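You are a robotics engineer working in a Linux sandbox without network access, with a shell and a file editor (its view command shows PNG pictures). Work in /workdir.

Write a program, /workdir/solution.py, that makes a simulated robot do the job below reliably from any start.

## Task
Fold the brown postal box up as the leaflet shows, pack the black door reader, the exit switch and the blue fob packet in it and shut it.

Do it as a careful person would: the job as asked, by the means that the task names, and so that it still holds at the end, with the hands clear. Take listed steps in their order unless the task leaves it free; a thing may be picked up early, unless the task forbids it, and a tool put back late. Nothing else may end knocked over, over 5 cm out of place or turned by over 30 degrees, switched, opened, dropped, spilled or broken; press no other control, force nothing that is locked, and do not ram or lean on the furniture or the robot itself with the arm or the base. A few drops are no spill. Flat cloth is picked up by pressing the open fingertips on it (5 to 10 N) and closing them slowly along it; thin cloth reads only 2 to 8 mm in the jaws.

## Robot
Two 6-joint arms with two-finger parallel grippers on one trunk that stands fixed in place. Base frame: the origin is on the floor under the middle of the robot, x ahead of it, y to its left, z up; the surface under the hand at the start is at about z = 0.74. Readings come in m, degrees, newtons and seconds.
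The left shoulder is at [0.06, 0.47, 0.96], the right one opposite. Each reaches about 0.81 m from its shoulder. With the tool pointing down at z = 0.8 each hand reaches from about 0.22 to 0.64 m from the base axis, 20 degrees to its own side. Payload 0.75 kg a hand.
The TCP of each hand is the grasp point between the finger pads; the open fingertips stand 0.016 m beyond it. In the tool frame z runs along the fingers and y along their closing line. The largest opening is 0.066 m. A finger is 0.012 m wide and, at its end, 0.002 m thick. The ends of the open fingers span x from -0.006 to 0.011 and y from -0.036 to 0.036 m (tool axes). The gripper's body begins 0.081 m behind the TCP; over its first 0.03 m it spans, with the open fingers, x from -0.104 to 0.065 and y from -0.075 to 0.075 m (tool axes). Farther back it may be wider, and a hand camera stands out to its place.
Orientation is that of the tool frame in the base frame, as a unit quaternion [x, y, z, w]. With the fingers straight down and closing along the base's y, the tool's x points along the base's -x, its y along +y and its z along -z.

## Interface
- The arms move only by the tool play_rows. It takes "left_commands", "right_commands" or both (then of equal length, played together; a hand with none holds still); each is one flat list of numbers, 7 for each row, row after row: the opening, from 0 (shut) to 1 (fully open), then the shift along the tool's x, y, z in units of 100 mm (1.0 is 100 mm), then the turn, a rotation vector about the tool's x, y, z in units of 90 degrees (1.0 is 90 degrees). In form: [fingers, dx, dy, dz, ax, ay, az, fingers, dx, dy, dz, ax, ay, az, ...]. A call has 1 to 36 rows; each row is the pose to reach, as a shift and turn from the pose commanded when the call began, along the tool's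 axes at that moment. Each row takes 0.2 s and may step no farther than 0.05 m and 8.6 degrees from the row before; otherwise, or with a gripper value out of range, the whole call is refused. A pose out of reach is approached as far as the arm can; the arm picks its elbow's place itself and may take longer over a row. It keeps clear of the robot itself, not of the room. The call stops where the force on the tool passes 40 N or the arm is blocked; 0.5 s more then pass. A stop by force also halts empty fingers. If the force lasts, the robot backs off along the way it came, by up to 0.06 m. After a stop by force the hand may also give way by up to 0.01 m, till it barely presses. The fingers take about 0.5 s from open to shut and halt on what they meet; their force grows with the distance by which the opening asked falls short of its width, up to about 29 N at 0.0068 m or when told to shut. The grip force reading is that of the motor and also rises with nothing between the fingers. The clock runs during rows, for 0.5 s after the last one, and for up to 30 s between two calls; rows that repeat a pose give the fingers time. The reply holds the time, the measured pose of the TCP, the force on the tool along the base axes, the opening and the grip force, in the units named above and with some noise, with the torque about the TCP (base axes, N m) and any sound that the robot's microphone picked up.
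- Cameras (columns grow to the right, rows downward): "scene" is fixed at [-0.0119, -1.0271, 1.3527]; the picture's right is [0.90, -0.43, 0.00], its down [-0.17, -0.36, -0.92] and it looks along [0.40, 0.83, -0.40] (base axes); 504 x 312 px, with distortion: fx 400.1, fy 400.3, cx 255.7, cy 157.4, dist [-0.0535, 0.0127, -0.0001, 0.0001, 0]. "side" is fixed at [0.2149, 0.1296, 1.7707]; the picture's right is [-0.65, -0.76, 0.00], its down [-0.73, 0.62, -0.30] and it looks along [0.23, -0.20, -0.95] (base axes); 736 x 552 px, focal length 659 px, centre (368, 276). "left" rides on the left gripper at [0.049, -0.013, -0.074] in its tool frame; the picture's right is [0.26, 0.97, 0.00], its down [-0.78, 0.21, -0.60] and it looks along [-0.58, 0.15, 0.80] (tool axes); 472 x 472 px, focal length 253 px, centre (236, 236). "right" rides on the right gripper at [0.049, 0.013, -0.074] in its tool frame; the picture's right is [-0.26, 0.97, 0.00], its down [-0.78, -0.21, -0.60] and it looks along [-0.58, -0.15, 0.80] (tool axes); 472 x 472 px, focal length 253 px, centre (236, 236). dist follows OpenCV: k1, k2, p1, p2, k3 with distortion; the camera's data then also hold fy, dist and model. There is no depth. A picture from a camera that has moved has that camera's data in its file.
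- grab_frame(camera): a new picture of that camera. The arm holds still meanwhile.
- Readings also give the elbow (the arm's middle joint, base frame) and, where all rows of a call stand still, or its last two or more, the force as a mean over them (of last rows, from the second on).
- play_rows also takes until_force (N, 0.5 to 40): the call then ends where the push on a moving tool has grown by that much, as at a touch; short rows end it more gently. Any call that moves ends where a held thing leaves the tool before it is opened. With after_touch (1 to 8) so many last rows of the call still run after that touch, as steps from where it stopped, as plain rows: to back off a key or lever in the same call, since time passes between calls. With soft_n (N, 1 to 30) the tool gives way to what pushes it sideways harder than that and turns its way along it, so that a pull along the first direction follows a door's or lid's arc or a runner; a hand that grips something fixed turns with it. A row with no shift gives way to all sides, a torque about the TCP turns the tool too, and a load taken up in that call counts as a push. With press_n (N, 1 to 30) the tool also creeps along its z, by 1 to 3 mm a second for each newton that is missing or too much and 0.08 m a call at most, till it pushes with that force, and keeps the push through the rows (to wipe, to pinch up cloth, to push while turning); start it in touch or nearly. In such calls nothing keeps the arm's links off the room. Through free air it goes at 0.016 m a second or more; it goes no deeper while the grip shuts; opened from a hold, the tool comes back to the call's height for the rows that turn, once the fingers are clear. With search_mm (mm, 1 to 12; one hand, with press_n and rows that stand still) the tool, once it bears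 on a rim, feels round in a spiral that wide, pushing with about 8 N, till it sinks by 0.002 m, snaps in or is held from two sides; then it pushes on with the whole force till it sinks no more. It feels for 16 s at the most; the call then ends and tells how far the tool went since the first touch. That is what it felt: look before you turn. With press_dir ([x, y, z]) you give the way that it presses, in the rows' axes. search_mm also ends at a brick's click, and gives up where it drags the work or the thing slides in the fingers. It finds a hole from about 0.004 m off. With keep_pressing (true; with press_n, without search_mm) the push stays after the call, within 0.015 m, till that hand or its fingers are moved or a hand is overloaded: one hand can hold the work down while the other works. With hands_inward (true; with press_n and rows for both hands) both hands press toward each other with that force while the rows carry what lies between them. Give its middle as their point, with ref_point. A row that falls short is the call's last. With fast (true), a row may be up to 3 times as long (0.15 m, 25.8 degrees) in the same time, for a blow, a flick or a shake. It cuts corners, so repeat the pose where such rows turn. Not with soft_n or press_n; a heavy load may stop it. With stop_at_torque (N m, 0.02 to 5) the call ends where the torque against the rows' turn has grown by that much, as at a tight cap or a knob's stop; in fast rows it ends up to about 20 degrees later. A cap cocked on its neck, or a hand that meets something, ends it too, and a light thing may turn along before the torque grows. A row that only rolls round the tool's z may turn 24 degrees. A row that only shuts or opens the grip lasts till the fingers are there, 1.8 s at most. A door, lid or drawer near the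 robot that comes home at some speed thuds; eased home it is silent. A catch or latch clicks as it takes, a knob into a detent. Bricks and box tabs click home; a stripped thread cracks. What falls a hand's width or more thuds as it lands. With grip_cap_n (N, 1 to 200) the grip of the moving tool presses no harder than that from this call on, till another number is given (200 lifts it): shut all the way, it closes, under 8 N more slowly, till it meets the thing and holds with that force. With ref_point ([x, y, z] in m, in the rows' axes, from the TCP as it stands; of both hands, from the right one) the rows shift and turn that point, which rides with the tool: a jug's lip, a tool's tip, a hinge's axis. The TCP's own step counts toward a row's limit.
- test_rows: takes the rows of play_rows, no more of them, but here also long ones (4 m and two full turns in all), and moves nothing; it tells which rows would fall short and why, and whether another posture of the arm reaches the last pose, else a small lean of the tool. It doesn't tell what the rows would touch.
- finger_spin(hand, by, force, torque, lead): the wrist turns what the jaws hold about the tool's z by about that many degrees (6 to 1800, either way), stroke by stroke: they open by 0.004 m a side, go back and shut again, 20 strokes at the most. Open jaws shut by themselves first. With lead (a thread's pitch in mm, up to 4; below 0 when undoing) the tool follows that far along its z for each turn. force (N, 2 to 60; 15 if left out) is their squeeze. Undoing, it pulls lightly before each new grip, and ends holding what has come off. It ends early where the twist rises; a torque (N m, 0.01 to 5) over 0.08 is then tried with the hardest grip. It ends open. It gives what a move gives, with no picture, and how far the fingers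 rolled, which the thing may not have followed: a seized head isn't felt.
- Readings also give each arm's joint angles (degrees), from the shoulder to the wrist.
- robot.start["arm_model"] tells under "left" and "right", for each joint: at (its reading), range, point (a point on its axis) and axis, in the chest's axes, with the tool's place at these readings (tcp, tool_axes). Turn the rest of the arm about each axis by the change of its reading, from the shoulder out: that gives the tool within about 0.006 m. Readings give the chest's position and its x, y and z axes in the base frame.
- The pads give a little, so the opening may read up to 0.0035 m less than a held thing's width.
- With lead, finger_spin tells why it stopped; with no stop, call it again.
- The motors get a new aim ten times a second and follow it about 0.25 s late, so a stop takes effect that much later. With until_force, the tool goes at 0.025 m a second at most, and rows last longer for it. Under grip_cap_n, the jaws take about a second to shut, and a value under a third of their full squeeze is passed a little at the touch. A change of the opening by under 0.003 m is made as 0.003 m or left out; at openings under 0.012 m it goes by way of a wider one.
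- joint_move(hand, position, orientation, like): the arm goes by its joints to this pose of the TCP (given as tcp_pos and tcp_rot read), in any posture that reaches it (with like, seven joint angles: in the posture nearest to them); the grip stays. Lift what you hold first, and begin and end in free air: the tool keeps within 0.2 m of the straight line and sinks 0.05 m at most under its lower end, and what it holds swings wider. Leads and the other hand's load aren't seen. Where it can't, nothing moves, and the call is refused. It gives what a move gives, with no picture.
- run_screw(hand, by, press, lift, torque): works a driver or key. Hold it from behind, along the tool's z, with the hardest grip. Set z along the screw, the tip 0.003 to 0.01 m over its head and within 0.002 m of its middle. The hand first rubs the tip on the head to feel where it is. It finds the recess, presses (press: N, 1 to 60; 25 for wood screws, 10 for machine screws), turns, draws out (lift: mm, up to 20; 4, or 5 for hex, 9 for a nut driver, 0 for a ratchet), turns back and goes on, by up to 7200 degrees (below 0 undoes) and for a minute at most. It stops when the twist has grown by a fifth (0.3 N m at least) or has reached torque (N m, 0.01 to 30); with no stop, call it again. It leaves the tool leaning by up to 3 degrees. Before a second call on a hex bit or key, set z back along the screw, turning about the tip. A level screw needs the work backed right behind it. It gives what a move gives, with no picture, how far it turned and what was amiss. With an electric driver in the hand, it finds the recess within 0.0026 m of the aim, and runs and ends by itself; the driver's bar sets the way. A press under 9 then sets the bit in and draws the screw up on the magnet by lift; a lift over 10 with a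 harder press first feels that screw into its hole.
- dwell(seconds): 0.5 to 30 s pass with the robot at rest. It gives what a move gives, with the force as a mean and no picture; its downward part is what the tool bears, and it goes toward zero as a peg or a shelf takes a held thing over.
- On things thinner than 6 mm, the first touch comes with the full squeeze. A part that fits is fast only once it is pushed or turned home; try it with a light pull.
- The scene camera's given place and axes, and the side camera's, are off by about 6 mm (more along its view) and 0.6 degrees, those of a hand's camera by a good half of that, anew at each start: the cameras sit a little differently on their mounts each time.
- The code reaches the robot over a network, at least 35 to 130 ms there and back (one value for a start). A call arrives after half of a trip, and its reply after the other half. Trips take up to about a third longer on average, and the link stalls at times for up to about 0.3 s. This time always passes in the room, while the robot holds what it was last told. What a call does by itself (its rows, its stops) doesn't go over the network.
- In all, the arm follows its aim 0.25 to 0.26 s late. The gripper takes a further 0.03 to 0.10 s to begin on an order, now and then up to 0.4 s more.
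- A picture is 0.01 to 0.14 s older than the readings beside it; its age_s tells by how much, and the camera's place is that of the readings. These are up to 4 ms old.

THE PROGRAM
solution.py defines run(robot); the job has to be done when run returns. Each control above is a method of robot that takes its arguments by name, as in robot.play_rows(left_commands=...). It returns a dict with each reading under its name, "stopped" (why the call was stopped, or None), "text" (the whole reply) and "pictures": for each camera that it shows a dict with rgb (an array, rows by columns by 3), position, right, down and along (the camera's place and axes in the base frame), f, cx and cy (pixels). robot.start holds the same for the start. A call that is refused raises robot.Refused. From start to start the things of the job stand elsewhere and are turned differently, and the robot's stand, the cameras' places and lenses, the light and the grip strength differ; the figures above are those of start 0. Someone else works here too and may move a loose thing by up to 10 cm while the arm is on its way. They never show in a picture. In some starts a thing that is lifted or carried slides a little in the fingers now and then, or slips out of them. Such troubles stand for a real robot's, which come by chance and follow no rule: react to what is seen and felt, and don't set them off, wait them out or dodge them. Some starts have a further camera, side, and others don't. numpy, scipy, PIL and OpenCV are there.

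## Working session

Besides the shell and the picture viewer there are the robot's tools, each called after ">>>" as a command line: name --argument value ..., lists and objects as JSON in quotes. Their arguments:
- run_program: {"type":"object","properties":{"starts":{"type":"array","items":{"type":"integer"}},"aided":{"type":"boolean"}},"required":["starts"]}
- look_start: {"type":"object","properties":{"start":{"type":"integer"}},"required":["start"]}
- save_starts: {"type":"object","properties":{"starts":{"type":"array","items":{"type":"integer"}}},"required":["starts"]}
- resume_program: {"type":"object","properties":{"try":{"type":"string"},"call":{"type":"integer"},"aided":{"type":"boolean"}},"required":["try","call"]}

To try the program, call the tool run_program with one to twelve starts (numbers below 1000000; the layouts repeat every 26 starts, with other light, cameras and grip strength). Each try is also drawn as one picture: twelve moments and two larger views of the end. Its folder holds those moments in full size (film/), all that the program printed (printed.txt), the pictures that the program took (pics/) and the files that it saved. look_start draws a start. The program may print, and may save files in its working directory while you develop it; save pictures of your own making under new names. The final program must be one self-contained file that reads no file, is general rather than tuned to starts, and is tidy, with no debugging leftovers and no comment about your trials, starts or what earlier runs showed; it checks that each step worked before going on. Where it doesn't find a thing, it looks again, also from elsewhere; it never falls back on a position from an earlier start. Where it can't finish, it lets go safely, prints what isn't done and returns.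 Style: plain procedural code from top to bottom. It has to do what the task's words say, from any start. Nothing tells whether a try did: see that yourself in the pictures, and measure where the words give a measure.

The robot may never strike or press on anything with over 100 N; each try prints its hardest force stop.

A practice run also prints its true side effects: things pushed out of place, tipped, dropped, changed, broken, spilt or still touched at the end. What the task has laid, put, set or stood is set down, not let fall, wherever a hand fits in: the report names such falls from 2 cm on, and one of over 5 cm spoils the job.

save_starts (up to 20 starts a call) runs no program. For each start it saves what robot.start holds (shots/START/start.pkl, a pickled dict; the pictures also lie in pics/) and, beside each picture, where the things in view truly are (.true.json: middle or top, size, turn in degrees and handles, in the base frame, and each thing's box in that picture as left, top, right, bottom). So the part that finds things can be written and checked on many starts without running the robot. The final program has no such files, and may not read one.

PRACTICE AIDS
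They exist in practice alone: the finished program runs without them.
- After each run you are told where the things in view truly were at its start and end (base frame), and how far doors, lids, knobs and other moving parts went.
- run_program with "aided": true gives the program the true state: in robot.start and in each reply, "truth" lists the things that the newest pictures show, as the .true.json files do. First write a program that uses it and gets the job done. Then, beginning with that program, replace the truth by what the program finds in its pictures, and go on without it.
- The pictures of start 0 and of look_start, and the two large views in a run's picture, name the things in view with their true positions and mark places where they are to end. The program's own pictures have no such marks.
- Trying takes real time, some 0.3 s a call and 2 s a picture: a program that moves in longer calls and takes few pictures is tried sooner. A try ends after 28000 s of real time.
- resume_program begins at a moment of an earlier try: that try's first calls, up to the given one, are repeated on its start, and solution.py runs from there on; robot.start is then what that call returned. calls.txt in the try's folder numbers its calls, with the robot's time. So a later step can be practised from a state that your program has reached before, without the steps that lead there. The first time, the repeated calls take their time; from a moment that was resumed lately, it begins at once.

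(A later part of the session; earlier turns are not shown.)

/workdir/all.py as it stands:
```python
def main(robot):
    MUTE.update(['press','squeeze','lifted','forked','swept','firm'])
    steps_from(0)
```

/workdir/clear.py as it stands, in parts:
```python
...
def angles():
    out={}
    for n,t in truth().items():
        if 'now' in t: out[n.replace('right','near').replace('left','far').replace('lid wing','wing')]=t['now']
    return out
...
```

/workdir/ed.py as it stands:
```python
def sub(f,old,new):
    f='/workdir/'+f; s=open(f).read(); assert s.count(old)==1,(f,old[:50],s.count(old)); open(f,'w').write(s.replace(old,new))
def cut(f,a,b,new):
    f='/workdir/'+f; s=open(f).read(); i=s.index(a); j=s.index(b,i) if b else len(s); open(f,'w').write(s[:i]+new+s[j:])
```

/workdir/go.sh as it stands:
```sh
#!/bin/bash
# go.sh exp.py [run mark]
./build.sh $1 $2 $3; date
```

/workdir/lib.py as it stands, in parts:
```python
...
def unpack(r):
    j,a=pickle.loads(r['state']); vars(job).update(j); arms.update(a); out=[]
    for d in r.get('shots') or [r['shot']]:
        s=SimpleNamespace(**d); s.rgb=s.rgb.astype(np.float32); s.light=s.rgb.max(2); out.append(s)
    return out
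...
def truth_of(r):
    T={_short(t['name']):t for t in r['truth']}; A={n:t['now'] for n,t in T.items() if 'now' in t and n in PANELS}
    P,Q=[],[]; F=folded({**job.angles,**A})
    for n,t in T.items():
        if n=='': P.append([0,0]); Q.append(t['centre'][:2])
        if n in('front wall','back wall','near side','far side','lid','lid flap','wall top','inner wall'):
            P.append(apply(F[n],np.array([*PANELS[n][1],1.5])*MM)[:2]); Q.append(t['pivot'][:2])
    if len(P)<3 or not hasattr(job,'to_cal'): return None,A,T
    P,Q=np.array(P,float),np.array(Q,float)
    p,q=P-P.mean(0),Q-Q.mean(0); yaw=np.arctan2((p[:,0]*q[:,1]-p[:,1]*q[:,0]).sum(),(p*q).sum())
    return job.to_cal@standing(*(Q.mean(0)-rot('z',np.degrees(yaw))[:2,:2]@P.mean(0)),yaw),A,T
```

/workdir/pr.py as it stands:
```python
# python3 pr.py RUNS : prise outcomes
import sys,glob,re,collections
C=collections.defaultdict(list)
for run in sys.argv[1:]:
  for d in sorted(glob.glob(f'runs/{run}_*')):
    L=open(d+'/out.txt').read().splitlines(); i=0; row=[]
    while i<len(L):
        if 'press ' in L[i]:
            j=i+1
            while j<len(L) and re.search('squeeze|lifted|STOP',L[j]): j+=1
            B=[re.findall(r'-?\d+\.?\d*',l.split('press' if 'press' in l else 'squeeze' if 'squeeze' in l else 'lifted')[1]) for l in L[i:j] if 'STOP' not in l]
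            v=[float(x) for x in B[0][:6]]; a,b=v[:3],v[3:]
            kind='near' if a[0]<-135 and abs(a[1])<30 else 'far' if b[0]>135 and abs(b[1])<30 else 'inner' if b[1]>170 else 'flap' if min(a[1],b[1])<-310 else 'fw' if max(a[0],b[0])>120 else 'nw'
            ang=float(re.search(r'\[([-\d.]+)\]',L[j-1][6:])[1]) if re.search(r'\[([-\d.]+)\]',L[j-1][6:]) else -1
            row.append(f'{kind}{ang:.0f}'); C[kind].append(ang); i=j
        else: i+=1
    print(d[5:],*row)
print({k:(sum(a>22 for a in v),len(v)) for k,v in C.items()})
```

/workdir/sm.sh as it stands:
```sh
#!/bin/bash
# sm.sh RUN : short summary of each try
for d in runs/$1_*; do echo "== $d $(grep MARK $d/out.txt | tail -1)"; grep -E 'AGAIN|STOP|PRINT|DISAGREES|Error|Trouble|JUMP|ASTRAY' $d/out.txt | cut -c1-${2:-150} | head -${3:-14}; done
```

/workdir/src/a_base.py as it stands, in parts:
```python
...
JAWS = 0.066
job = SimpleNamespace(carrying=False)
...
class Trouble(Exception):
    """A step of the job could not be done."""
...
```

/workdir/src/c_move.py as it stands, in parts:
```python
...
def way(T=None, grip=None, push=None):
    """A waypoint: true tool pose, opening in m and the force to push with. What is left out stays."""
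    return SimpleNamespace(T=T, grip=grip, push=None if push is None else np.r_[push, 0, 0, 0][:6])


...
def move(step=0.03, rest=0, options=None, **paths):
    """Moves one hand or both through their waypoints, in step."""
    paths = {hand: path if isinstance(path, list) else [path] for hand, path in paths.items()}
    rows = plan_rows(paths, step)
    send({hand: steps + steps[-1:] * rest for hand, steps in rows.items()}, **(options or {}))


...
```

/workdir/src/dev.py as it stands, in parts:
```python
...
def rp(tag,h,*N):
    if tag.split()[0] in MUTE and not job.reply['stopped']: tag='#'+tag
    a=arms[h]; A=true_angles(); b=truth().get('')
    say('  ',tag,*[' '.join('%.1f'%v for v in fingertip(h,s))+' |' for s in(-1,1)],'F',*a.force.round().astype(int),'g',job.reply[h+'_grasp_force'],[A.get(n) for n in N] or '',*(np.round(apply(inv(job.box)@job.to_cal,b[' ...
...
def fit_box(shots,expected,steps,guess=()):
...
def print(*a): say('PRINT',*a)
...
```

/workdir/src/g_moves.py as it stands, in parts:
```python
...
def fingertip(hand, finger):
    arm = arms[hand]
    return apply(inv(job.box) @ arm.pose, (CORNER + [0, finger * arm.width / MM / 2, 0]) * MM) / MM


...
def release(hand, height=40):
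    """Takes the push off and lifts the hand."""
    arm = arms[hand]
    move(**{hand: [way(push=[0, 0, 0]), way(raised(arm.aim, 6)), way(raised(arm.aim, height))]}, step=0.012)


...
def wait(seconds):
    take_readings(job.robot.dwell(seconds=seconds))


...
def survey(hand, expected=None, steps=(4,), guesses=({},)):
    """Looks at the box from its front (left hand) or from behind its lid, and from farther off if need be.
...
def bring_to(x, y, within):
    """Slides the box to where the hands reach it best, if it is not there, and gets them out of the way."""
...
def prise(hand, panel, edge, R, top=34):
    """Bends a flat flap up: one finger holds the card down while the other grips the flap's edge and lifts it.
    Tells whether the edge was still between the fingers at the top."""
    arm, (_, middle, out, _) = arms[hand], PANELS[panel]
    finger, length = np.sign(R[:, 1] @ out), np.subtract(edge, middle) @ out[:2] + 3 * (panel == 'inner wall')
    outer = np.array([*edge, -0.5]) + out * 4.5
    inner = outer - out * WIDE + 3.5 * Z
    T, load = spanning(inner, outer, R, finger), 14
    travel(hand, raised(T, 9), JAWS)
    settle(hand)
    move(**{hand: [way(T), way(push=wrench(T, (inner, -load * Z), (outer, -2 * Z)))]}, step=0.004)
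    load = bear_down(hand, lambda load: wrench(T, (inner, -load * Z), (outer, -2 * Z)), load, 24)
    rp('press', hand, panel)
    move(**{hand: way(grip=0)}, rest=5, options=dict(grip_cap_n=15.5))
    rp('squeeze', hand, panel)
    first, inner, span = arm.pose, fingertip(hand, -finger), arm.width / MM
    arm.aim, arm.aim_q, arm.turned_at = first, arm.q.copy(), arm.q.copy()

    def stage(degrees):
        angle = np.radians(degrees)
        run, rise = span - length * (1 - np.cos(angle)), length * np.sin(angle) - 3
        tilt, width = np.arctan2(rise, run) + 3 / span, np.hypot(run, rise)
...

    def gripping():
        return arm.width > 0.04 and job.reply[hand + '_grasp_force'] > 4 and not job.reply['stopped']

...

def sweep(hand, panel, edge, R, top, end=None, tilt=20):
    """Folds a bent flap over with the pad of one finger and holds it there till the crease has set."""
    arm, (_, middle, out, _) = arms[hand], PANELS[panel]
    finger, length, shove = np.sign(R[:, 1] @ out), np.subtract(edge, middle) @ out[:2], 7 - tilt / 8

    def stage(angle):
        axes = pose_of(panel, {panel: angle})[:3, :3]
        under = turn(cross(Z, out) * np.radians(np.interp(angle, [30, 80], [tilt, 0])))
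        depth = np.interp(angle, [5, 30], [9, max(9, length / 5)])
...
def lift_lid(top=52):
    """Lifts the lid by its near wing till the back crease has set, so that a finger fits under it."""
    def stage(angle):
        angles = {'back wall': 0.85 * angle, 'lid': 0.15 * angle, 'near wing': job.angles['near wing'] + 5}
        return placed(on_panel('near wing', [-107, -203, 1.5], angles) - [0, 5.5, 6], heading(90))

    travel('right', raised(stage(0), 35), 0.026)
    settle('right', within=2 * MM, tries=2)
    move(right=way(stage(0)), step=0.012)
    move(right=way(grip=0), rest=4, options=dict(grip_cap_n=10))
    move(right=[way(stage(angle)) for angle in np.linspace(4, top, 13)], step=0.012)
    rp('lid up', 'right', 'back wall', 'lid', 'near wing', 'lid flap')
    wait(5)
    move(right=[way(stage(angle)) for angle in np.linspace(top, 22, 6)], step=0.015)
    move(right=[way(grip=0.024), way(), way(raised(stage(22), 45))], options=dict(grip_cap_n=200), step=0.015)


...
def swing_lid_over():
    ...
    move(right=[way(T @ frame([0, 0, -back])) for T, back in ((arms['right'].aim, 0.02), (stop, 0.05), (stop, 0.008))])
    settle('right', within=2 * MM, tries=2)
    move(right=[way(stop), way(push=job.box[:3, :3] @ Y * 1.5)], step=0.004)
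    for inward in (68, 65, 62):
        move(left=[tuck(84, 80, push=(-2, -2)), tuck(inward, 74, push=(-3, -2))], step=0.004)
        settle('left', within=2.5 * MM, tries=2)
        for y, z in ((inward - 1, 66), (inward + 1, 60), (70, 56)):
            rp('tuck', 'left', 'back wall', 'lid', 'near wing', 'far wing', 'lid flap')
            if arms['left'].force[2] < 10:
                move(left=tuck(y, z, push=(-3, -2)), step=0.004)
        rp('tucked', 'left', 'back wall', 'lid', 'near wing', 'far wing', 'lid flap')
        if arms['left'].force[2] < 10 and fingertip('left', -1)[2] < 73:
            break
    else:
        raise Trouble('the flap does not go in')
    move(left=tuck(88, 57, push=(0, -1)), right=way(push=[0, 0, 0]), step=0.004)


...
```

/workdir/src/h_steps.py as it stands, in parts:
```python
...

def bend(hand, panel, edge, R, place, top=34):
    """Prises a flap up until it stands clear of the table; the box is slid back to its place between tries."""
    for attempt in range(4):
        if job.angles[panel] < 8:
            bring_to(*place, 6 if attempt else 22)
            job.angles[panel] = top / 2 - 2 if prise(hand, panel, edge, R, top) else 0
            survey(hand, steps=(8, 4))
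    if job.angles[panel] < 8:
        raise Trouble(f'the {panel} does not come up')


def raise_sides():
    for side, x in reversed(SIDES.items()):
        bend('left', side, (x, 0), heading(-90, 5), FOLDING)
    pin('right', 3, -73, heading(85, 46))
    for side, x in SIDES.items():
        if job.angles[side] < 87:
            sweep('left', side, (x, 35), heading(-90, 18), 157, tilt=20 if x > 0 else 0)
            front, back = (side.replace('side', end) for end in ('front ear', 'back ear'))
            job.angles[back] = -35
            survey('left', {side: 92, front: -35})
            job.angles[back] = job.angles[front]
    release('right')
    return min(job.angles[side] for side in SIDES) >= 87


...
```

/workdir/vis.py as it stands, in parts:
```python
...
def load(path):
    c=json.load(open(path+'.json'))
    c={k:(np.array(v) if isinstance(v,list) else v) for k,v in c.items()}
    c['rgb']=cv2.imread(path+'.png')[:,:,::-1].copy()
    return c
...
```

```bash
cd /workdir; ./sm.sh 075 130 8; python3 pr.py 075; awk '/MARK s4/{f=1} f' runs/075_start172/out.txt | cut -c1-130 | head -24
```

```text
== runs/075_start168 [575] MARK s10 t=1168
== runs/075_start169 [658] MARK s10 t=1306
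[514] PRINT the flap does not go in
[520] AGAIN shut the box
[563] PRINT the flap does not go in
[569] AGAIN shut the box
[609] PRINT the flap does not go in
[615] AGAIN shut the box
== runs/075_start170 [604] MARK s10 t=1185
[476] JUMP door reader [ 424. -474.  757.] [ 437. -446.  757.] -175.0 0
[479] AGAIN pack the door reader
== runs/075_start171 [636] MARK s10 t=1271
[585] PRINT the flap does not go in
[591] AGAIN shut the box
== runs/075_start172 [258] MARK s4 t=567
[358] PRINT the far wing does not come up
[364] AGAIN raise the lid's wings and flap
[449] PRINT the far wing does not come up
[455] AGAIN raise the lid's wings and flap
[520] PRINT the far wing does not come up
[526] AGAIN raise the lid's wings and flap
[604] PRINT the far wing does not come up
[610] AGAIN raise the lid's wings and flap
== runs/075_start173 [506] MARK s10 t=1026
== runs/075_start174 [538] MARK s10 t=1071
[477] JUMP fob packet [ 305. -297.  756.] [ 353. -272.  756.] -77.0 0
== runs/075_start175 [587] MARK s10 t=1224
[82] JUMP box [397. 216. 742.] [425. 210. 746.] -179.0 3
[109] STOP stopped (left hand): the force on the tool passed its limit at 40 N (the readings are from after the stop); th
== runs/075_start176 [559] MARK s10 t=1144
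[431] JUMP door reader [ 507. -412.  757.] [ 483. -403.  757.] -117.0 0
[442] AGAIN pack the door reader
== runs/075_start177 [543] MARK s10 t=1119
== runs/075_start178 [559] MARK s10 t=1109
== runs/075_start179 [540] MARK s10 t=1099
075_start168 near35 far35 inner34 fw35 nw36 flap35
075_start169 near35 far34 inner45 fw36 nw36 flap34
075_start170 near35 far9 far39 inner46 fw34 nw36 flap0 flap36
075_start171 near36 far35 inner42 fw34 nw37 flap35
075_start172 near35 far34 inner40 fw13 fw44 fw27 fw32 fw22 fw51 fw90 fw83 fw84 fw83 fw83 fw84 fw84 fw83 fw83 fw83
075_start173 near35 far35 inner36 fw35 nw36 flap34
075_start174 near35 far35 inner40 fw35 nw36 flap35
075_start175 near32 near-1 near55 far1 far33 inner41 fw36 nw37 flap34
075_start176 near35 far17 far42 inner46 fw34 nw37 flap35
075_start177 near35 far35 inner42 fw35 nw36 flap35
075_start178 near36 far11 far42 inner36 fw36 nw37 flap34
075_start179 near35 far11 far42 inner41 fw35 nw38 flap35
{'near': (13, 14), 'far': (12, 17), 'inner': (12, 12), 'fw': (25, 27), 'nw': (11, 11), 'flap': (11, 12)}
[258] MARK s4 t=567
[267] see l [389 170   0] err [0.5 1.2 0. ] q 254 1.00  
[275]    #press 132.1 -242.5 1.0 | 66.7 -242.6 3.8 | F -2 -3 25 g 0.1 [0.0] -1 -2 2  
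[276]    #squeeze 130.1 -242.8 1.2 | 73.5 -242.7 3.4 | F 4 1 22 g 14.8 [0.1] 1 -2 2  
[277]    #lifted 21 130.2 -242.8 1.2 | 73.6 -242.7 3.4 | F 6 1 28 g 14.9 [0.1] 1 -2 2  
[278]    #lifted 22 129.7 -242.9 5.3 | 73.4 -242.9 3.4 | F 9 2 19 g 13.7 [6.2] 1 -2 2  
[279]    #lifted 27 129.0 -243.3 9.7 | 73.4 -243.2 3.6 | F 10 3 24 g 13.0 [12.4] 1 -2 2  
[280]    #lifted 27 128.0 -243.1 13.5 | 73.5 -242.9 3.4 | F 10 2 26 g 14.3 [18.5] 1 -2 2  
[281]    #lifted 27 104.3 -242.1 16.1 | 73.4 -242.3 3.9 | F 5 -4 28 g 0.0 [12.8] -10 -2 2  
[287] see r [375 171  -1] err [-0.9 -1.1 -0.1] fw=0(13) q 355 1.00  
[295] see l [392 172   0] err [ 0.5  0.6 -0.1] fw=0(13) q 265 1.00  
[301]    #press 134.1 -242.9 0.9 | 69.7 -242.9 3.8 | F -4 -2 23 g 0.1 [12.8] 0 0 2  
[302]    #squeeze 131.3 -242.5 1.1 | 77.2 -242.5 3.4 | F -1 0 21 g 14.3 [12.9] 3 -1 2  
[303]    #lifted 18 131.4 -242.7 0.9 | 78.9 -242.6 3.2 | F -5 -6 26 g 12.6 [12.8] 3 -1 2  
[304]    #lifted 20 130.6 -243.0 5.4 | 78.6 -242.9 3.4 | F 6 2 20 g 15.6 [19.4] 3 -1 2  
[305]    #lifted 25 129.9 -243.2 9.2 | 78.7 -243.0 3.3 | F 7 1 26 g 12.9 [25.7] 3 -1 2  
[306]    #lifted 27 128.6 -243.4 13.3 | 78.7 -243.2 3.7 | F 8 0 31 g 14.7 [31.7] 3 -1 2  
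[307]    #lifted 27 118.7 -242.9 20.2 | 82.1 -242.9 4.4 | F 11 0 24 g 10.8 [43.8] -5 -1 2  
[313] see r [375 171   0] err [-1.  -0.8  0.1] fw=0(20) q 357 1.00  
[320] see l [389 171   0] err [ 0.5  0.6 -0.1] fw=0(20) q 260 1.00  
[325]    #press 133.3 -242.1 0.7 | 69.0 -242.0 3.9 | F -5 -4 25 g 0.1 [19.8] -1 0 2  
[326]    #squeeze 129.4 -242.0 1.3 | 79.2 -241.8 3.5 | F 3 3 23 g 12.9 [20.0] 2 -1 2  
[327]    #lifted 17 129.5 -242.1 1.1 | 83.0 -241.7 3.4 | F 0 -4 25 g 13.5 [20.0] 2 -1 2  
[328]    #lifted 20 125.8 -242.6 5.5 | 88.6 -242.2 3.6 | F 10 3 18 g 10.4 [27.4] -1 -1 2  
```

```bash
cd /workdir; for s in 170 176 178 179 177; do echo == $s; grep -E 'press |squeeze|lifted' runs/075_start$s/out.txt | sed -n '8,14p' | grep -v '\[0\.[0-9]\] .*lifted' | sed -n '2p;5,7p' | cut -c1-110; done; echo == 175;  awk '/MARK s0/{f=1} f' runs/075_start175/out.txt | cut -c1-120 | sed -n '3,24p'; grep -E 'tuck' runs/075_start169/out.txt | head -13 | cut -c1-130
```

```text
== 170
[93]    #squeeze 85.4 -0.2 2.1 | 143.3 -1.0 -0.5 | F 1 1 21 g 14.2 [0.1] 3 -1 1  
[96]    #lifted 27 87.5 0.0 2.3 | 142.2 -0.9 9.5 | F 10 -1 26 g 15.2 [12.2] 3 -1 1  
[97]    #lifted 27 87.3 -0.2 2.3 | 140.8 -1.1 14.2 | F 10 0 27 g 14.2 [17.5] 3 -1 1  
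[98]    #lifted 27 88.6 -1.9 2.4 | 88.6 -1.9 2.4 | F -6 7 29 g 0.0 [9.3] 4 -2 1  
== 176
[92]    #squeeze 88.3 4.5 2.8 | 144.0 5.1 0.3 | F 4 -1 23 g 16.1 [0.1] 4 -1 1  
[95]    #lifted 24 88.5 4.5 2.8 | 143.4 5.1 10.2 | F 7 -1 25 g 14.9 [12.3] 4 -1 1  
[96]    #lifted 27 88.1 4.3 3.0 | 141.4 5.0 15.2 | F 8 0 30 g 16.4 [18.6] 4 -1 1  
[97]    #lifted 27 91.0 4.0 3.2 | 128.2 4.5 22.1 | F 8 3 21 g 0.0 [16.9] -2 0 1  
== 178
[93]    #squeeze 84.3 -2.4 2.0 | 143.4 -2.5 -0.6 | F -1 2 23 g 15.9 [0.0] 4 -1 1  
[96]    #lifted 27 85.0 -2.2 2.7 | 142.4 -2.3 9.7 | F 5 1 27 g 16.2 [11.8] 4 -1 1  
[97]    #lifted 27 85.1 -2.1 2.5 | 141.4 -2.2 14.3 | F 4 2 28 g 14.2 [17.9] 4 -1 1  
[98]    #lifted 27 86.9 -2.9 3.2 | 123.7 -3.2 20.2 | F 5 3 22 g 0.1 [11.3] 1 -1 1  
== 179
[91]    #squeeze 86.2 1.2 3.0 | 143.8 1.2 0.3 | F 0 0 23 g 14.6 [-0.0] 4 -2 1  
[94]    #lifted 24 86.3 1.3 3.1 | 142.7 1.3 9.8 | F 5 1 29 g 15.5 [11.6] 4 -2 1  
[95]    #lifted 25 86.6 1.2 3.2 | 141.6 1.2 14.7 | F 6 1 29 g 13.7 [17.7] 4 -2 1  
[96]    #lifted 25 90.3 0.5 3.6 | 122.9 0.4 19.0 | F 4 3 26 g 0.0 [11.4] 0 -1 1  
== 177
[93]    #squeeze 85.7 -0.9 2.5 | 142.6 -1.1 -0.2 | F 2 0 21 g 13.0 [0.0] 5 -1 1  
[96]    #lifted 26 86.8 -1.3 2.6 | 142.0 -1.6 9.6 | F 9 -2 26 g 13.3 [11.9] 5 -1 1  
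[97]    #lifted 27 86.7 -1.6 2.7 | 140.7 -1.9 14.5 | F 10 -2 27 g 13.8 [17.9] 5 -1 1  
[98]    #lifted 27 86.4 -2.0 3.1 | 134.7 -2.2 27.0 | F 11 -1 26 g 13.7 [34.8] 4 -1 1  
== 175
[74]    #squeeze -141.1 -1.8 -0.8 | -81.6 -1.7 2.2 | F -4 4 31 g 14.8 [-0.0] -3 0 1  
[75]    #lifted 14 -141.0 -1.8 -0.8 | -81.7 -1.7 2.2 | F -9 6 27 g 14.8 [-0.0] -3 0 1  
[76]    #lifted 15 -140.6 -2.0 4.4 | -81.5 -1.8 2.4 | F -12 7 31 g 13.8 [6.0] -3 0 1  
[77]    #lifted 15 -139.8 -2.1 9.3 | -81.3 -1.8 2.3 | F -10 5 24 g 15.1 [12.3] -3 0 1  
[78]    #lifted 17 -138.4 -2.2 14.2 | -81.5 -1.8 2.2 | F -12 5 28 g 14.2 [18.5] -2 0 1  
[79]    #lifted 19 -130.4 -2.6 25.2 | -83.6 -2.3 3.1 | F -12 0 25 g 11.6 [31.6] 1 -1 1  
[82] JUMP box [397. 216. 742.] [425. 210. 746.] -179.0 3
[86] see l [423 212   1] err [ 0.2  0.  -0.1] ns=0(9) q 321 0.98  
[95] see l [395 205   0] err [ 0.3  0.1 -0.2] ns=0(9) q 274 1.00  
[102]    #press -143.0 1.2 -1.0 | -77.7 2.1 2.1 | F -2 2 27 g 0.2 [9.1] 0 -1 1  
[103]    #squeeze -139.2 1.5 -0.8 | -80.4 2.0 2.1 | F -1 2 24 g 14.6 [9.0] -2 -1 1  
[104]    #lifted 13 -139.2 1.3 -0.3 | -80.3 1.9 2.3 | F -5 2 26 g 13.7 [9.5] -2 -1 1  
[105]    #lifted 15 -139.0 1.4 4.3 | -80.4 2.0 2.5 | F -7 2 22 g 13.0 [15.1] -2 -1 1  
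[106]    #lifted 19 -138.1 1.2 9.6 | -80.6 1.9 2.5 | F -8 2 26 g 14.8 [21.9] -2 -1 1  
[107]    #lifted 21 -136.3 1.1 14.5 | -80.2 1.9 2.5 | F -9 2 28 g 15.6 [28.2] -2 0 1  
[108]    #lifted 22 -130.1 0.8 25.4 | -83.9 1.4 2.6 | F -13 0 28 g 12.7 [43.9] -1 0 1  
[109] STOP stopped (left hand): the force on the tool passed its limit at 40 N (the readings are from after the stop); t
[115] see l [398 206   0] err [ 0.5  0.3 -0.1] ns=0(18) q 278 0.99  
[121]    #press -143.2 -0.3 -0.8 | -77.5 0.5 2.7 | F 1 1 25 g 0.1 [18.5] 0 0 2  
[122]    #squeeze -137.9 -0.3 -0.5 | -83.4 0.2 2.3 | F -3 3 27 g 15.0 [18.5] -4 0 1  
[123]    #lifted 16 -137.9 -0.2 -0.7 | -83.4 0.2 2.3 | F -6 2 24 g 14.9 [18.4] -4 0 1  
[124]    #lifted 19 -137.4 -0.2 4.2 | -83.3 0.2 2.7 | F -5 0 22 g 13.3 [24.2] -4 0 1  
[503]    tuck -31.7 1.1 86.3 | -31.6 66.0 73.5 | F 0 -1 0 g 0.0 [90.4, 67.2, 90.7, None, 106.2] 0 0 1  
[504]    tuck -30.4 1.2 81.1 | -30.3 66.0 68.3 | F -2 4 4 g 0.1 [90.3, 69.2, 90.7, None, 107.0] 0 0 1  
[505]    tuck -29.6 0.8 77.9 | -29.4 65.6 64.8 | F -2 2 4 g 0.1 [90.3, 71.2, 90.7, None, 108.7] 1 0 1  
[506]    tucked -29.1 1.6 73.1 | -28.9 66.4 60.0 | F -1 2 4 g 0.0 [90.3, 74.3, 90.7, None, 108.7] 1 0 1  
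[507]    tuck -29.4 1.2 88.1 | -29.2 66.1 75.5 | F -1 4 2 g 0.0 [90.3, 65.8, 90.7, None, 105.4] 0 1 1  
[508]    tuck -29.6 -2.9 81.6 | -29.2 61.9 68.4 | F 1 1 2 g 0.0 [90.3, 68.3, 90.7, None, 114.2] 0 1 1  
[509]    tuck -29.7 -2.1 77.4 | -29.6 62.7 64.2 | F 0 1 3 g 0.1 [90.1, 70.7, 90.7, None, 114.1] 0 1 1  
[510]    tucked -29.9 -0.9 74.3 | -29.9 63.8 60.8 | F -1 -1 3 g 0.0 [90.5, 72.8, 90.7, None, 113.6] 0 1 1  
[511]    tuck -29.3 -1.5 87.7 | -29.1 63.4 75.0 | F -2 5 2 g 0.0 [90.3, 65.7, 90.7, None, 111.9] 0 2 1  
[512]    tuck -29.5 -2.9 79.9 | -29.1 62.0 67.5 | F -1 3 2 g 0.1 [90.3, 68.8, 90.7, None, 115.9] 0 2 1  
[513]    tuck -28.3 -4.1 77.2 | -28.6 60.6 63.8 | F -1 3 5 g 0.1 [90.0, 70.6, 90.7, None, 118.1] 0 2 1  
[514]    tucked -28.8 -1.4 74.3 | -29.0 63.3 60.7 | F 3 -4 1 g 0.4 [90.5, 72.2, 90.7, None, 117.4] 0 3 1  
[551]    tuck -30.3 2.0 85.7 | -30.2 66.9 73.1 | F 2 -1 0 g 0.1 [89.8, 68.0, 90.5, None, 105.4] 0 1 1  
```

```bash
cd /workdir; cat lib.py | head -30; cat ev.py
```

```text
import pickle,sys,glob
exec(''.join(open(f).read() for f in sorted(glob.glob('/workdir/src/[a-z]_*.py'))))
np.set_printoptions(precision=2,suppress=True,linewidth=190)
def logof(n): return pickle.load(open(sorted(glob.glob(f"/workdir/runs/{n:03d}*" if isinstance(n,int) else f"/workdir/runs/{n}"))[0]+'/log.pkl','rb'))
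def state(n,name=None):
    m=[r for k,t,r in logof(n) if k=='note' and t=='mark' and name in(None,r['name'])][-1]
    j,a=pickle.loads(m['state']); vars(job).update(j); arms.update(a)
def shots_of(n):
    out=[]
    for k,a,r in logof(n):
        if k=='note': continue
        if 'left_tcp_pos' in r: take_readings(r)
        if k=='grab_frame':
            c=a['camera']; s=shot_of(r['pictures'][c],c if c in HANDS else None); s.truth=r.get('truth'); s.name=c; out.append(s)
    return out
def canvas(shot,k=3): return cv2.resize(shot.rgb[...,::-1].astype(np.uint8),None,fx=k,fy=k,interpolation=cv2.INTER_CUBIC)
def dots(im,at,k=3,col=(0,0,255),r=1):
    for u,v in at*k:
        if abs(u)<1e4 and abs(v)<1e4: cv2.circle(im,(int(u),int(v)),r,col,-1)
def rect(s,cam,x0,x1,y0,y1,z,k,grid=10):
    xs=x0+(np.arange(int((x1-x0)*k))+.5)/k; ys=y1-(np.arange(int((y1-y0)*k))+.5)/k
    Xg,Yg=np.meshgrid(xs,ys); uv=(pixels(s,apply(inv(cam),np.stack([Xg,Yg,0*Xg+z],-1)*MM))-.5).astype(np.float32)
    im=cv2.remap(s.rgb[...,::-1].astype(np.uint8),uv[...,0],uv[...,1],cv2.INTER_CUBIC)
    for x in range(int(np.ceil(x0/grid))*grid,int(x1),grid):
        for y in range(int(np.ceil(y0/grid))*grid,int(y1),grid): cv2.circle(im,(int((x-x0)*k),int((y1-y)*k)),2,(0,0,255),-1)
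        cv2.putText(im,str(x),(int((x-x0)*k)-14,14),0,.4,(255,255,255))
    for y in range(int(np.ceil(y0/grid))*grid,int(y1),grid): cv2.putText(im,str(y),(0,int((y1-y)*k)+4),0,.4,(255,255,255))
    return im
def notes(n,tag): return [r for k,t,r in logof(n) if k=='note' and t==tag]
def unpack(r):
# python3 ev.py run... : offline check of fit_box on logged notes
exec(open('lib.py').read()); import time
rows=[]
for d in sys.argv[1:]:
  for d in sorted(glob.glob(f'runs/{d}*')):
    L=pickle.load(open(d+'/log.pkl','rb'))
    for k,t,r in L:
        if k!='note' or t!='fit_box': continue
        S=unpack(r); B,A,T=truth_of(r)
        if B is None or r['steps'][0]==15: continue
        job.angles={p:job.angles.get(p,0) for p in PANELS if p!='base'}
        job.angles.update({p:v for p,v in A.items() if p not in r['expected'] and abs(v-job.angles[p])>3})
        t0=time.time(); place,ang,ok=fit_box(S,r['expected'],r['steps']); t0=time.time()-t0
        off=(place_of(place)-place_of(B))*[1000,1000,57.3]
        bad=job.quality[1]<0.9 or np.abs(off*[1,1,2]).max()>2.5 or not ok or any(abs(ang[p]-A[p])>4 for p in r['expected'] if p in A)
        rows.append([*off,t0])
        if bad or '-v' in sys.argv: print(d[5:],r['n'],off.round(1),*[f'{ab(p)}={ang[p]:.0f}({A.get(p,np.nan):.0f})' for p in r['expected']],np.round(job.quality,3),'' if ok else 'NO')
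rows=np.array(rows); print(len(rows),'median abs',np.median(np.abs(rows),0),'p90',np.percentile(np.abs(rows),90,axis=0))
```

```bash
cd /workdir; sed -n 30,50p lib.py; cat > ep.py <<'E'
# python3 ep.py RUNS : what the look after a prise sees of the panel's angle
exec(open('lib.py').read())
rows=[]
for run in sys.argv[1:]:
  for d in sorted(glob.glob(f'runs/{run}_*')):
    L=pickle.load(open(d+'/log.pkl','rb')); O=open(d+'/out.txt').read().splitlines()
    after=[]
    for i,l in enumerate(O):
        if 'press ' in l:
            v=[float(x) for x in re.findall(r'-?\d+\.\d',l.split('press')[1])[:6]]; a,b=v[:3],v[3:]
            kind='near side' if a[0]<-135 and abs(a[1])<30 else 'far side' if b[0]>135 and abs(b[1])<30 else 'inner wall' if b[1]>170 else 'lid flap' if min(a[1],b[1])<-310 else 'far wing' if max(a[0],b[0])>120 else 'near wing'
            after.append((int(l[1:l.index(']')]),kind))
    N=[r for k,t,r in L if k=='note' and t=='fit_box']
    for n,p in after:
        r=next(r for r in N if r['n']>n); S=unpack(r); B,A,T=truth_of(r)
        if p not in A or (job.angles[p]>0 and int(d[-3:])%4): continue
        felt=job.angles[p]; place,ang,ok=fit_box(S,{p:0},r['steps']); rows.append((p,round(A[p]),round(ang[p]),felt))
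for p in sorted({r[0] for r in rows}): print(p,*[f'{t}:{s}' for q,t,s,f in sorted(rows) if q==p])
E
python3 ep.py 071 075
```

```text
def unpack(r):
    j,a=pickle.loads(r['state']); vars(job).update(j); arms.update(a); out=[]
    for d in r.get('shots') or [r['shot']]:
        s=SimpleNamespace(**d); s.rgb=s.rgb.astype(np.float32); s.light=s.rgb.max(2); out.append(s)
    return out
def pic(s,solids=None,k=1):
    im=cv2.resize((np.nan_to_num(s.rgb[...,::-1])*140).clip(0,255).astype(np.uint8),None,fx=k,fy=k,interpolation=cv2.INTER_CUBIC)
    if solids: dots(im,outline_of(s,solids,2)[1],k)
    return im
def sheet(ims,cols,f='/tmp/a.png'):
    ims=ims+[ims[0]*0]*(-len(ims)%cols); cv2.imwrite(f,np.vstack([np.hstack(ims[i:i+cols]) for i in range(0,len(ims),cols)]))
def _short(n): return n.replace('brown postal box','').strip().replace('right','near').replace('left','far').replace('lid wing','wing').replace('black ','').replace('blue ','')
def ab(n): return ''.join(w[0] for w in n.split())
def truth_of(r):
    T={_short(t['name']):t for t in r['truth']}; A={n:t['now'] for n,t in T.items() if 'now' in t and n in PANELS}
    P,Q=[],[]; F=folded({**job.angles,**A})
    for n,t in T.items():
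        if n=='': P.append([0,0]); Q.append(t['centre'][:2])
        if n in('front wall','back wall','near side','far side','lid','lid flap','wall top','inner wall'):
            P.append(apply(F[n],np.array([*PANELS[n][1],1.5])*MM)[:2]); Q.append(t['pivot'][:2])
    if len(P)<3 or not hasattr(job,'to_cal'): return None,A,T
far side 1:3 3:5 9:10 11:14 11:15 11:16 14:18 15:16 15:21 16:18 16:21 22:22
far wing 13:14 14:20 16:16 16:16 16:18 16:19 20:23 20:23 20:29 21:19 27:35 48:-1 48:7 48:7 48:7 48:7 48:8 48:8 48:8 48:47 48:49
inner wall 17:48 20:29 20:31 20:49 21:30 23:31
lid flap 0:8 0:9 0:10 0:12 15:19 16:20 16:22 16:23 17:24
near side 0:0 0:0 0:1 0:1 0:1 0:1 0:2 0:2 9:13 13:12 13:13 16:0 16:18 16:20 16:20 18:19
near wing 0:2 0:3 0:6 17:12 17:18 18:14 18:15 18:20
```

```bash
cd /workdir; cat > /tmp/e.py <<'E'
from ed import *
g='src/g_moves.py'; h='src/h_steps.py'
sub(g,"grip_cap_n=15.5","grip_cap_n=15")
sub(g,"    Tells whether the edge was still between the fingers at the top.","    Gives the angle up to which the edge stayed between the fingers.")
cut(g,"    def gripping():","def sweep(",'''    reached = 0
    for angles in ([0], [3, 6], np.arange(7.5, 13, 1.5), np.arange(13.5, 19, 1.5), np.arange(20, top + 1, 2)):
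        load = np.clip(load + 0.5 * (30 - arm.force[2]), 10, 27)
        move(**{hand: [stage(angle) for angle in angles]}, step=0.006, options=dict(grip_cap_n=15 if reached < 18 else 12))
        rp('lifted %.0f' % load, hand, panel)
        if arm.width < 0.035 or job.reply[hand + '_grasp_force'] < 4 or job.reply['stopped']:
            break
        reached = angles[-1] if fingertip(hand, finger)[2] > length * np.radians(angles[-1] - 12) else 0
    else:
        wait(3)
    move(**{hand: way(push=arm.push / 4)})
    move(**{hand: way(grip=JAWS)}, rest=1, options=dict(grip_cap_n=200))
    release(hand)
    return reached


''')
sub(g,"arms['left'].force[2] < 10 and fingertip('left', -1)[2] < 73:","arms['left'].force[2] < 10:")
cut(h,"def bend(","def raise_sides",'''def bend(hand, panel, edge, R, place, top=34):
    """Prises a flap up until it stands clear of the table; its crease keeps about half of a bend of 18 degrees or more."""
    for attempt in range(4):
        if job.angles[panel] < 13:
            bring_to(*place, 6 if attempt else 22)
            reached = prise(hand, panel, edge, R, top)
            if reached >= 18:
                job.angles[panel] = min(job.angles[panel] + reached / 2, top / 2) - 2
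            survey(hand, steps=(8, 4))
    if job.angles[panel] < 13:
        raise Trouble(f'the {panel} does not come up')


''')
E
python3 /tmp/e.py; sed -n '/^def prise/,/^def sweep/p' src/g_moves.py | tail -22; grep -h 'lifted' runs/075_start17[0-4]/out.txt | awk '{print $(NF-3), $6, $10}' | sort -t[ -k2 -n | awk '{a=$1; gsub(/[\[\]]/,"",a); if(a>30) print}' | head -40 | tr '\n' ';'
```

```text
        swing = hinge(inner * MM, cross(out, Z), tilt)
        T = job.box @ swing @ frame(out * (width - span) / 2 * MM) @ inv(job.box) @ first
        lift = min(2.5, 12 * angle) * Z - (3 + 13 * tilt) * out
        return way(T, push=wrench(T, (inner, -load * Z), (inner + out * run + Z * rise, lift)))

    reached = 0
    for angles in ([0], [3, 6], np.arange(7.5, 13, 1.5), np.arange(13.5, 19, 1.5), np.arange(20, top + 1, 2)):
        load = np.clip(load + 0.5 * (30 - arm.force[2]), 10, 27)
        move(**{hand: [stage(angle) for angle in angles]}, step=0.006, options=dict(grip_cap_n=15 if reached < 18 else 12))
        rp('lifted %.0f' % load, hand, panel)
        if arm.width < 0.035 or job.reply[hand + '_grasp_force'] < 4 or job.reply['stopped']:
            break
        reached = angles[-1] if fingertip(hand, finger)[2] > length * np.radians(angles[-1] - 12) else 0
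    else:
        wait(3)
    move(**{hand: way(push=arm.push / 4)})
    move(**{hand: way(grip=JAWS)}, rest=1, options=dict(grip_cap_n=200))
    release(hand)
    return reached


def sweep(hand, panel, edge, R, top, end=None, tilt=20):
[5.3] 2.4 4.9;[5.7] 4.7 3.5;[5.8] 2.6 4.8;[5.8] 4.4 2.5;[5.8] 5.6 3.9;[5.9] 2.2 4.3;[5.9] 4.7 3.1;[6.0] 2.2 4.4;[6.0] 3.4 5.7;[6.0] 4.3 3.0;[6.0] 4.9 2.9;[6.0] 5.6 3.6;[6.1] 1.9 2.9;[6.1] 3.5 5.9;[6.1] 4.5 3.0;[6.2] 2.3 2.9;[6.2] 3.5 5.0;[6.2] 4.1 2.5;[6.2] 4.5 3.2;[6.2] 5.1 3.3;[6.2] 5.3 3.4;[6.2] 5.3 3.7;[6.3] 2.9 10.5;[6.5] 2.4 10.2;[6.5] 3.0 10.7;[6.6] 2.3 10.3;[6.7] 4.4 2.6;[6.9] 2.8 4.0;[7.0] 4.6 2.4;[9.2] 2.5 10.1;[9.3] 2.4 2.4;[9.5] 1.9 -0.7;[9.9] 2.9 16.0;[9.9] 3.4 16.3;[31.7] 13.3 3.7;[32.3] 7.7 3.4;[33.2] 8.6 3.4;[34.1] 22.7 3.3;[34.3] 21.9 2.6;[34.5] 23.2 3.7;
```

```bash
cd /workdir; grep -h 'lifted' runs/07[15]_start*/out.txt | awk '$9>150 || $5>150' | awk '{a=$(NF-3); gsub(/[\[\]]/,"",a); if(a+0>25) print a, $6, $10}' | sort -n | tr '\n' ';'
```

```text
34.5 3.8 32.2;35.5 3.6 31.9;35.9 4.3 33.2;37.1 4.1 35.6;38.0 4.1 36.0;38.5 3.1 35.0;39.1 3.6 35.9;39.5 3.7 35.9;39.5 4.2 36.2;39.7 4.1 31.2;39.8 2.8 35.2;40.5 4.6 33.9;40.6 3.3 35.1;40.6 4.3 36.7;41.1 3.3 33.8;41.1 4.0 34.1;41.6 3.4 35.3;42.3 3.4 34.8;42.4 3.9 35.3;44.3 4.3 35.6;44.9 4.0 35.1;45.7 3.8 35.5;46.1 3.3 34.8;47.4 4.5 35.2;
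```

```bash
cd /workdir; cat > /tmp/e.py <<'E'
from ed import *
g='src/g_moves.py'
cut(g,"        if arm.width < 0.035 or job","    else:\n        wait(3)",'''        gripping = arm.width > 0.035 and job.reply[hand + '_grasp_force'] > 4 and not job.reply['stopped']
        if not gripping or fingertip(hand, finger)[2] < length * np.radians(angles[-1] - 14):
            break
        reached = angles[-1]
''')
E
python3 /tmp/e.py; ./go.sh all.py
```

```text
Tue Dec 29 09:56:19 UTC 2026
```

>>> run_program --starts '[172,175,180,181,182,183,184,185,186,187,188,189]' --aided true

```text
start 172: the program ran to its end; ended at 1102 s after 537 calls; force stops 0; side effects: none; picture: runs/076_start172/film.png
truly, at the start (base frame, m): brown postal box middle [0.45, 0.1, 0.741], turned -180.0 degrees; black door reader middle [0.335, -0.323, 0.757], turned 81.0 degrees; brown postal box inside top [0.45, 0.098, 0.743], turned -180.0 degrees; exit switch middle [0.419, -0.336, 0.757], turned 81.0 degrees; blue fob packet middle [0.501, -0.349, 0.756], turned 81.0 degrees; brown postal box right back ear middle [0.335, -0.006, 0.741], turned to 0.0 degrees (shut 90.0, open 0.0); brown postal box right side middle [0.334, 0.1, 0.741], turned to 0.0 degrees (shut 90.0, open 0.0); order board middle [0.424, -0.337, 0.744], turned 81.0 degrees; brown postal box back wall middle [0.45, -0.006, 0.741], turned to -0.0 degrees (shut 90.0, open 0.0); brown postal box right lid wing middle [0.345, -0.11, 0.741], turned to 0.0 degrees (shut 90.0, open 0.0); brown postal box right front ear middle [0.334, 0.207, 0.741], turned to -0.0 degrees (shut 90.0, open 0.0); brown postal box lid flap middle [0.45, -0.203, 0.741], turned to 0.0 degrees (shut 90.0, open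 0.0); brown postal box lid middle [0.45, -0.107, 0.741], turned to 0.0 degrees (shut 90.0, open 0.0); brown postal box front wall middle [0.45, 0.205, 0.741], turned to -0.0 degrees (shut 90.0, open 0.0); brown postal box wall top middle [0.45, 0.233, 0.741], turned to -0.0 degrees (shut 90.0, open 0.0); brown postal box left back ear middle [0.565, -0.006, 0.741], turned to 0.0 degrees (shut 90.0, open 0.0)
truly, at the end (base frame, m): brown postal box middle [0.376, 0.057, 0.741], turned 180.0 degrees; black door reader middle [0.376, 0.014, 0.752], turned -1.0 degrees; brown postal box inside top [0.376, 0.056, 0.743], turned 180.0 degrees; exit switch middle [0.407, 0.08, 0.752], turned 89.0 degrees; blue fob packet middle [0.344, 0.075, 0.751], turned 90.0 degrees; order board middle [0.424, -0.337, 0.744], turned 81.0 degrees; brown postal box wall top middle [0.376, 0.136, 0.79], turned to 90.3 degrees (shut 90.0, open 0.0); brown postal box right front ear middle [0.314, 0.136, 0.766], turned to 89.6 degrees (shut 90.0, open 0.0); brown postal box front wall middle [0.376, 0.139, 0.766], turned to 89.4 degrees (shut 90.0, open 0.0); brown postal box lid flap middle [0.376, 0.127, 0.774], turned to 88.0 degrees (shut 90.0, open 0.0); brown postal box inner wall middle [0.376, 0.132, 0.766], turned to 88.9 degrees (shut 90.0, open 0.0); brown postal box left front ear middle [0.439, 0.135, 0.766], turned to 89.6 degrees (shut 90.0, open 0.0); brown postal box lid middle [0.376, 0.05, 0.791], turned to 91.3 degrees (shut 90.0, open 0.0); brown postal box right lid wing middle [0.289, 0.054, 0.773], turned to 90.4 degrees (shut 90.0, open 0.0); brown postal box right side middle [0.284, 0.058, 0.766], turned to 90.0 degrees (shut 90.0, open 0.0); brown postal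 box back wall middle [0.375, -0.026, 0.766], turned to 87.3 degrees (shut 90.0, open 0.0)
truly, parts that move: brown postal box right back ear turns from 90 (shut) to 0 (open) degrees: 0 at the start, -68.3 to 152.8 on the way, 89.4 at the end; brown postal box right side turns from 90 (shut) to 0 (open) degrees: 0 at the start, 0 to 157.6 on the way, 90 at the end; brown postal box back wall turns from 90 (shut) to 0 (open) degrees: -0 at the start, -0.5 to 90.5 on the way, 87.3 at the end; brown postal box right lid wing turns from 90 (shut) to 0 (open) degrees: 0 at the start, 0 to 159.6 on the way, 90.4 at the end; brown postal box right front ear turns from 90 (shut) to 0 (open) degrees: -0 at the start, -68.4 to 152.4 on the way, 89.6 at the end; brown postal box lid flap turns from 90 (shut) to 0 (open) degrees: 0 at the start, 0 to 128.8 on the way, 88 at the end; brown postal box lid turns from 90 (shut) to 0 (open) degrees: 0 at the start, -0.7 to 91.6 on the way, 91.3 at the end; brown postal box front wall turns from 90 (shut) to 0 (open) degrees: -0 at the start, -0.2 to 90.6 on the way, 89.4 at the end

start 175: the program ran to its end; ended at 1097 s after 530 calls; force stops 0; side effects: none; picture: runs/076_start175/film.png
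truly, at the start (base frame, m): brown postal box middle [0.45, 0.05, 0.741], turned -180.0 degrees; black door reader middle [0.513, -0.363, 0.757], turned -75.0 degrees; brown postal box inside top [0.45, 0.048, 0.743], turned -180.0 degrees; exit switch middle [0.43, -0.384, 0.757], turned -75.0 degrees; blue fob packet middle [0.35, -0.405, 0.756], turned -75.0 degrees; brown postal box right side middle [0.334, 0.05, 0.741], turned to 0.0 degrees (shut 90.0, open 0.0); brown postal box right back ear middle [0.335, -0.056, 0.741], turned to 0.0 degrees (shut 90.0, open 0.0); brown postal box right front ear middle [0.334, 0.157, 0.741], turned to -0.0 degrees (shut 90.0, open 0.0); brown postal box back wall middle [0.45, -0.056, 0.741], turned to -0.0 degrees (shut 90.0, open 0.0); brown postal box front wall middle [0.45, 0.155, 0.741], turned to -0.0 degrees (shut 90.0, open 0.0); brown postal box wall top middle [0.45, 0.183, 0.741], turned to -0.0 degrees (shut 90.0, open 0.0); brown postal box inner wall middle [0.45, 0.21, 0.741], turned to 0.0 degrees (shut 90.0, open 0.0); brown postal box right lid wing middle [0.345, -0.16, 0.741], turned to 0.0 degrees (shut 90.0, open 0.0); brown postal box left side middle [0.566, 0.05, 0.741], turned to 0.0 degrees (shut 90.0, open 0.0); brown postal box lid middle [0.45, -0.157, 0.741], turned to 0.0 degrees (shut 90.0, open 0.0); brown postal box left back ear middle [0.565, -0.056, 0.741], turned to 0.0 degrees (shut 90.0, open 0.0)
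truly, at the end (base frame, m): brown postal box middle [0.38, 0.061, 0.741], turned 179.0 degrees; black door reader middle [0.378, 0.013, 0.752], turned -179.0 degrees; exit switch middle [0.416, 0.079, 0.752], turned -90.0 degrees; blue fob packet middle [0.355, 0.079, 0.751], turned -92.0 degrees; order board middle [0.426, -0.386, 0.744], turned -75.0 degrees; brown postal box wall top middle [0.382, 0.14, 0.79], turned to 90.2 degrees (shut 90.0, open 0.0); brown postal box front wall middle [0.382, 0.143, 0.766], turned to 89.4 degrees (shut 90.0, open 0.0); brown postal box lid flap middle [0.382, 0.132, 0.774], turned to 88.2 degrees (shut 90.0, open 0.0); brown postal box inner wall middle [0.382, 0.136, 0.766], turned to 89.0 degrees (shut 90.0, open 0.0); brown postal box left front ear middle [0.445, 0.138, 0.766], turned to 89.6 degrees (shut 90.0, open 0.0); brown postal box lid middle [0.38, 0.054, 0.792], turned to 91.2 degrees (shut 90.0, open 0.0); brown postal box right lid wing middle [0.294, 0.06, 0.773], turned to 90.8 degrees (shut 90.0, open 0.0); brown postal box right side middle [0.289, 0.064, 0.766], turned to 90.0 degrees (shut 90.0, open 0.0); brown postal box back wall middle [0.378, -0.021, 0.766], turned to 87.3 degrees (shut 90.0, open 0.0); brown postal box right back ear middle [0.314, -0.015, 0.765], turned to 89.5 degrees (shut 90.0, open 0.0); brown postal box left lid wing middle [0.465, 0.056, 0.773], turned to 97.0 degrees (shut 90.0, open 0.0)
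truly, parts that move: brown postal box right side turns from 90 (shut) to 0 (open) degrees: 0 at the start, 0 to 158.4 on the way, 90 at the end; brown postal box right back ear turns from 90 (shut) to 0 (open) degrees: 0 at the start, -71 to 153.1 on the way, 89.5 at the end; brown postal box right front ear turns from 90 (shut) to 0 (open) degrees: -0 at the start, -71 to 153.6 on the way, 89.6 at the end; brown postal box back wall turns from 90 (shut) to 0 (open) degrees: -0 at the start, -0.6 to 90.5 on the way, 87.3 at the end; brown postal box front wall turns from 90 (shut) to 0 (open) degrees: -0 at the start, -0.8 to 90.5 on the way, 89.4 at the end; brown postal box wall top turns from 90 (shut) to 0 (open) degrees: -0 at the start, -0.3 to 97 on the way, 90.2 at the end; brown postal box inner wall turns from 90 (shut) to 0 (open) degrees: 0 at the start, 0 to 110 on the way, 89 at the end; brown postal box right lid wing turns from 90 (shut) to 0 (open) degrees: 0 at the start, 0 to 161.5 on the way, 90.8 at the end

start 180: the program ran to its end; ended at 1240 s after 606 calls; force stops 0; side effects: none; picture: runs/076_start180/film.png
truly, at the start (base frame, m): brown postal box middle [0.35, 0.05, 0.741], turned -180.0 degrees; black door reader middle [0.426, -0.418, 0.757], turned -88.0 degrees; brown postal box inside top [0.35, 0.048, 0.743], turned -180.0 degrees; exit switch middle [0.341, -0.422, 0.757], turned -88.0 degrees; blue fob packet middle [0.258, -0.425, 0.756], turned -88.0 degrees; brown postal box right back ear middle [0.235, -0.056, 0.741], turned to 0.0 degrees (shut 90.0, open 0.0); brown postal box back wall middle [0.35, -0.056, 0.741], turned to -0.0 degrees (shut 90.0, open 0.0); brown postal box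 right side middle [0.234, 0.05, 0.741], turned to 0.0 degrees (shut 90.0, open 0.0); brown postal box right lid wing middle [0.245, -0.16, 0.741], turned to 0.0 degrees (shut 90.0, open 0.0); brown postal box lid middle [0.35, -0.157, 0.741], turned to 0.0 degrees (shut 90.0, open 0.0); brown postal box left back ear middle [0.465, -0.056, 0.741], turned to 0.0 degrees (shut 90.0, open 0.0); brown postal box right front ear middle [0.234, 0.157, 0.741], turned to -0.0 degrees (shut 90.0, open 0.0); brown postal box front wall middle [0.35, 0.155, 0.741], turned to -0.0 degrees (shut 90.0, open 0.0); brown postal box left side middle [0.466, 0.05, 0.741], turned to 0.0 degrees (shut 90.0, open 0.0); brown postal box left lid wing middle [0.455, -0.16, 0.741], turned to 0.0 degrees (shut 90.0, open 0.0); brown postal box wall top middle [0.35, 0.183, 0.741], turned to -0.0 degrees (shut 90.0, open 0.0)
truly, at the end (base frame, m): brown postal box middle [0.384, 0.066, 0.741], turned 179.0 degrees; black door reader middle [0.386, 0.021, 0.752], turned 180.0 degrees; brown postal box inside top [0.384, 0.064, 0.743], turned 179.0 degrees; exit switch middle [0.419, 0.088, 0.752], turned -90.0 degrees; blue fob packet middle [0.355, 0.084, 0.751], turned -92.0 degrees; order board middle [0.336, -0.422, 0.744], turned -88.0 degrees; brown postal box wall top middle [0.386, 0.144, 0.79], turned to 89.0 degrees (shut 90.0, open 0.0); brown postal box front wall middle [0.386, 0.148, 0.766], turned to 89.4 degrees (shut 90.0, open 0.0); brown postal box lid flap middle [0.386, 0.136, 0.771], turned to 87.5 degrees (shut 90.0, open 0.0); brown postal box inner wall middle [0.386, 0.141, 0.766], turned to 90.1 degrees (shut 90.0, open 0.0); brown postal box left front ear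 middle [0.448, 0.143, 0.765], turned to 89.6 degrees (shut 90.0, open 0.0); brown postal box lid middle [0.384, 0.059, 0.79], turned to 92.1 degrees (shut 90.0, open 0.0); brown postal box right lid wing middle [0.297, 0.064, 0.772], turned to 90.9 degrees (shut 90.0, open 0.0); brown postal box right side middle [0.293, 0.068, 0.766], turned to 89.9 degrees (shut 90.0, open 0.0); brown postal box back wall middle [0.382, -0.017, 0.766], turned to 87.3 degrees (shut 90.0, open 0.0); brown postal box right back ear middle [0.318, -0.011, 0.765], turned to 89.7 degrees (shut 90.0, open 0.0)
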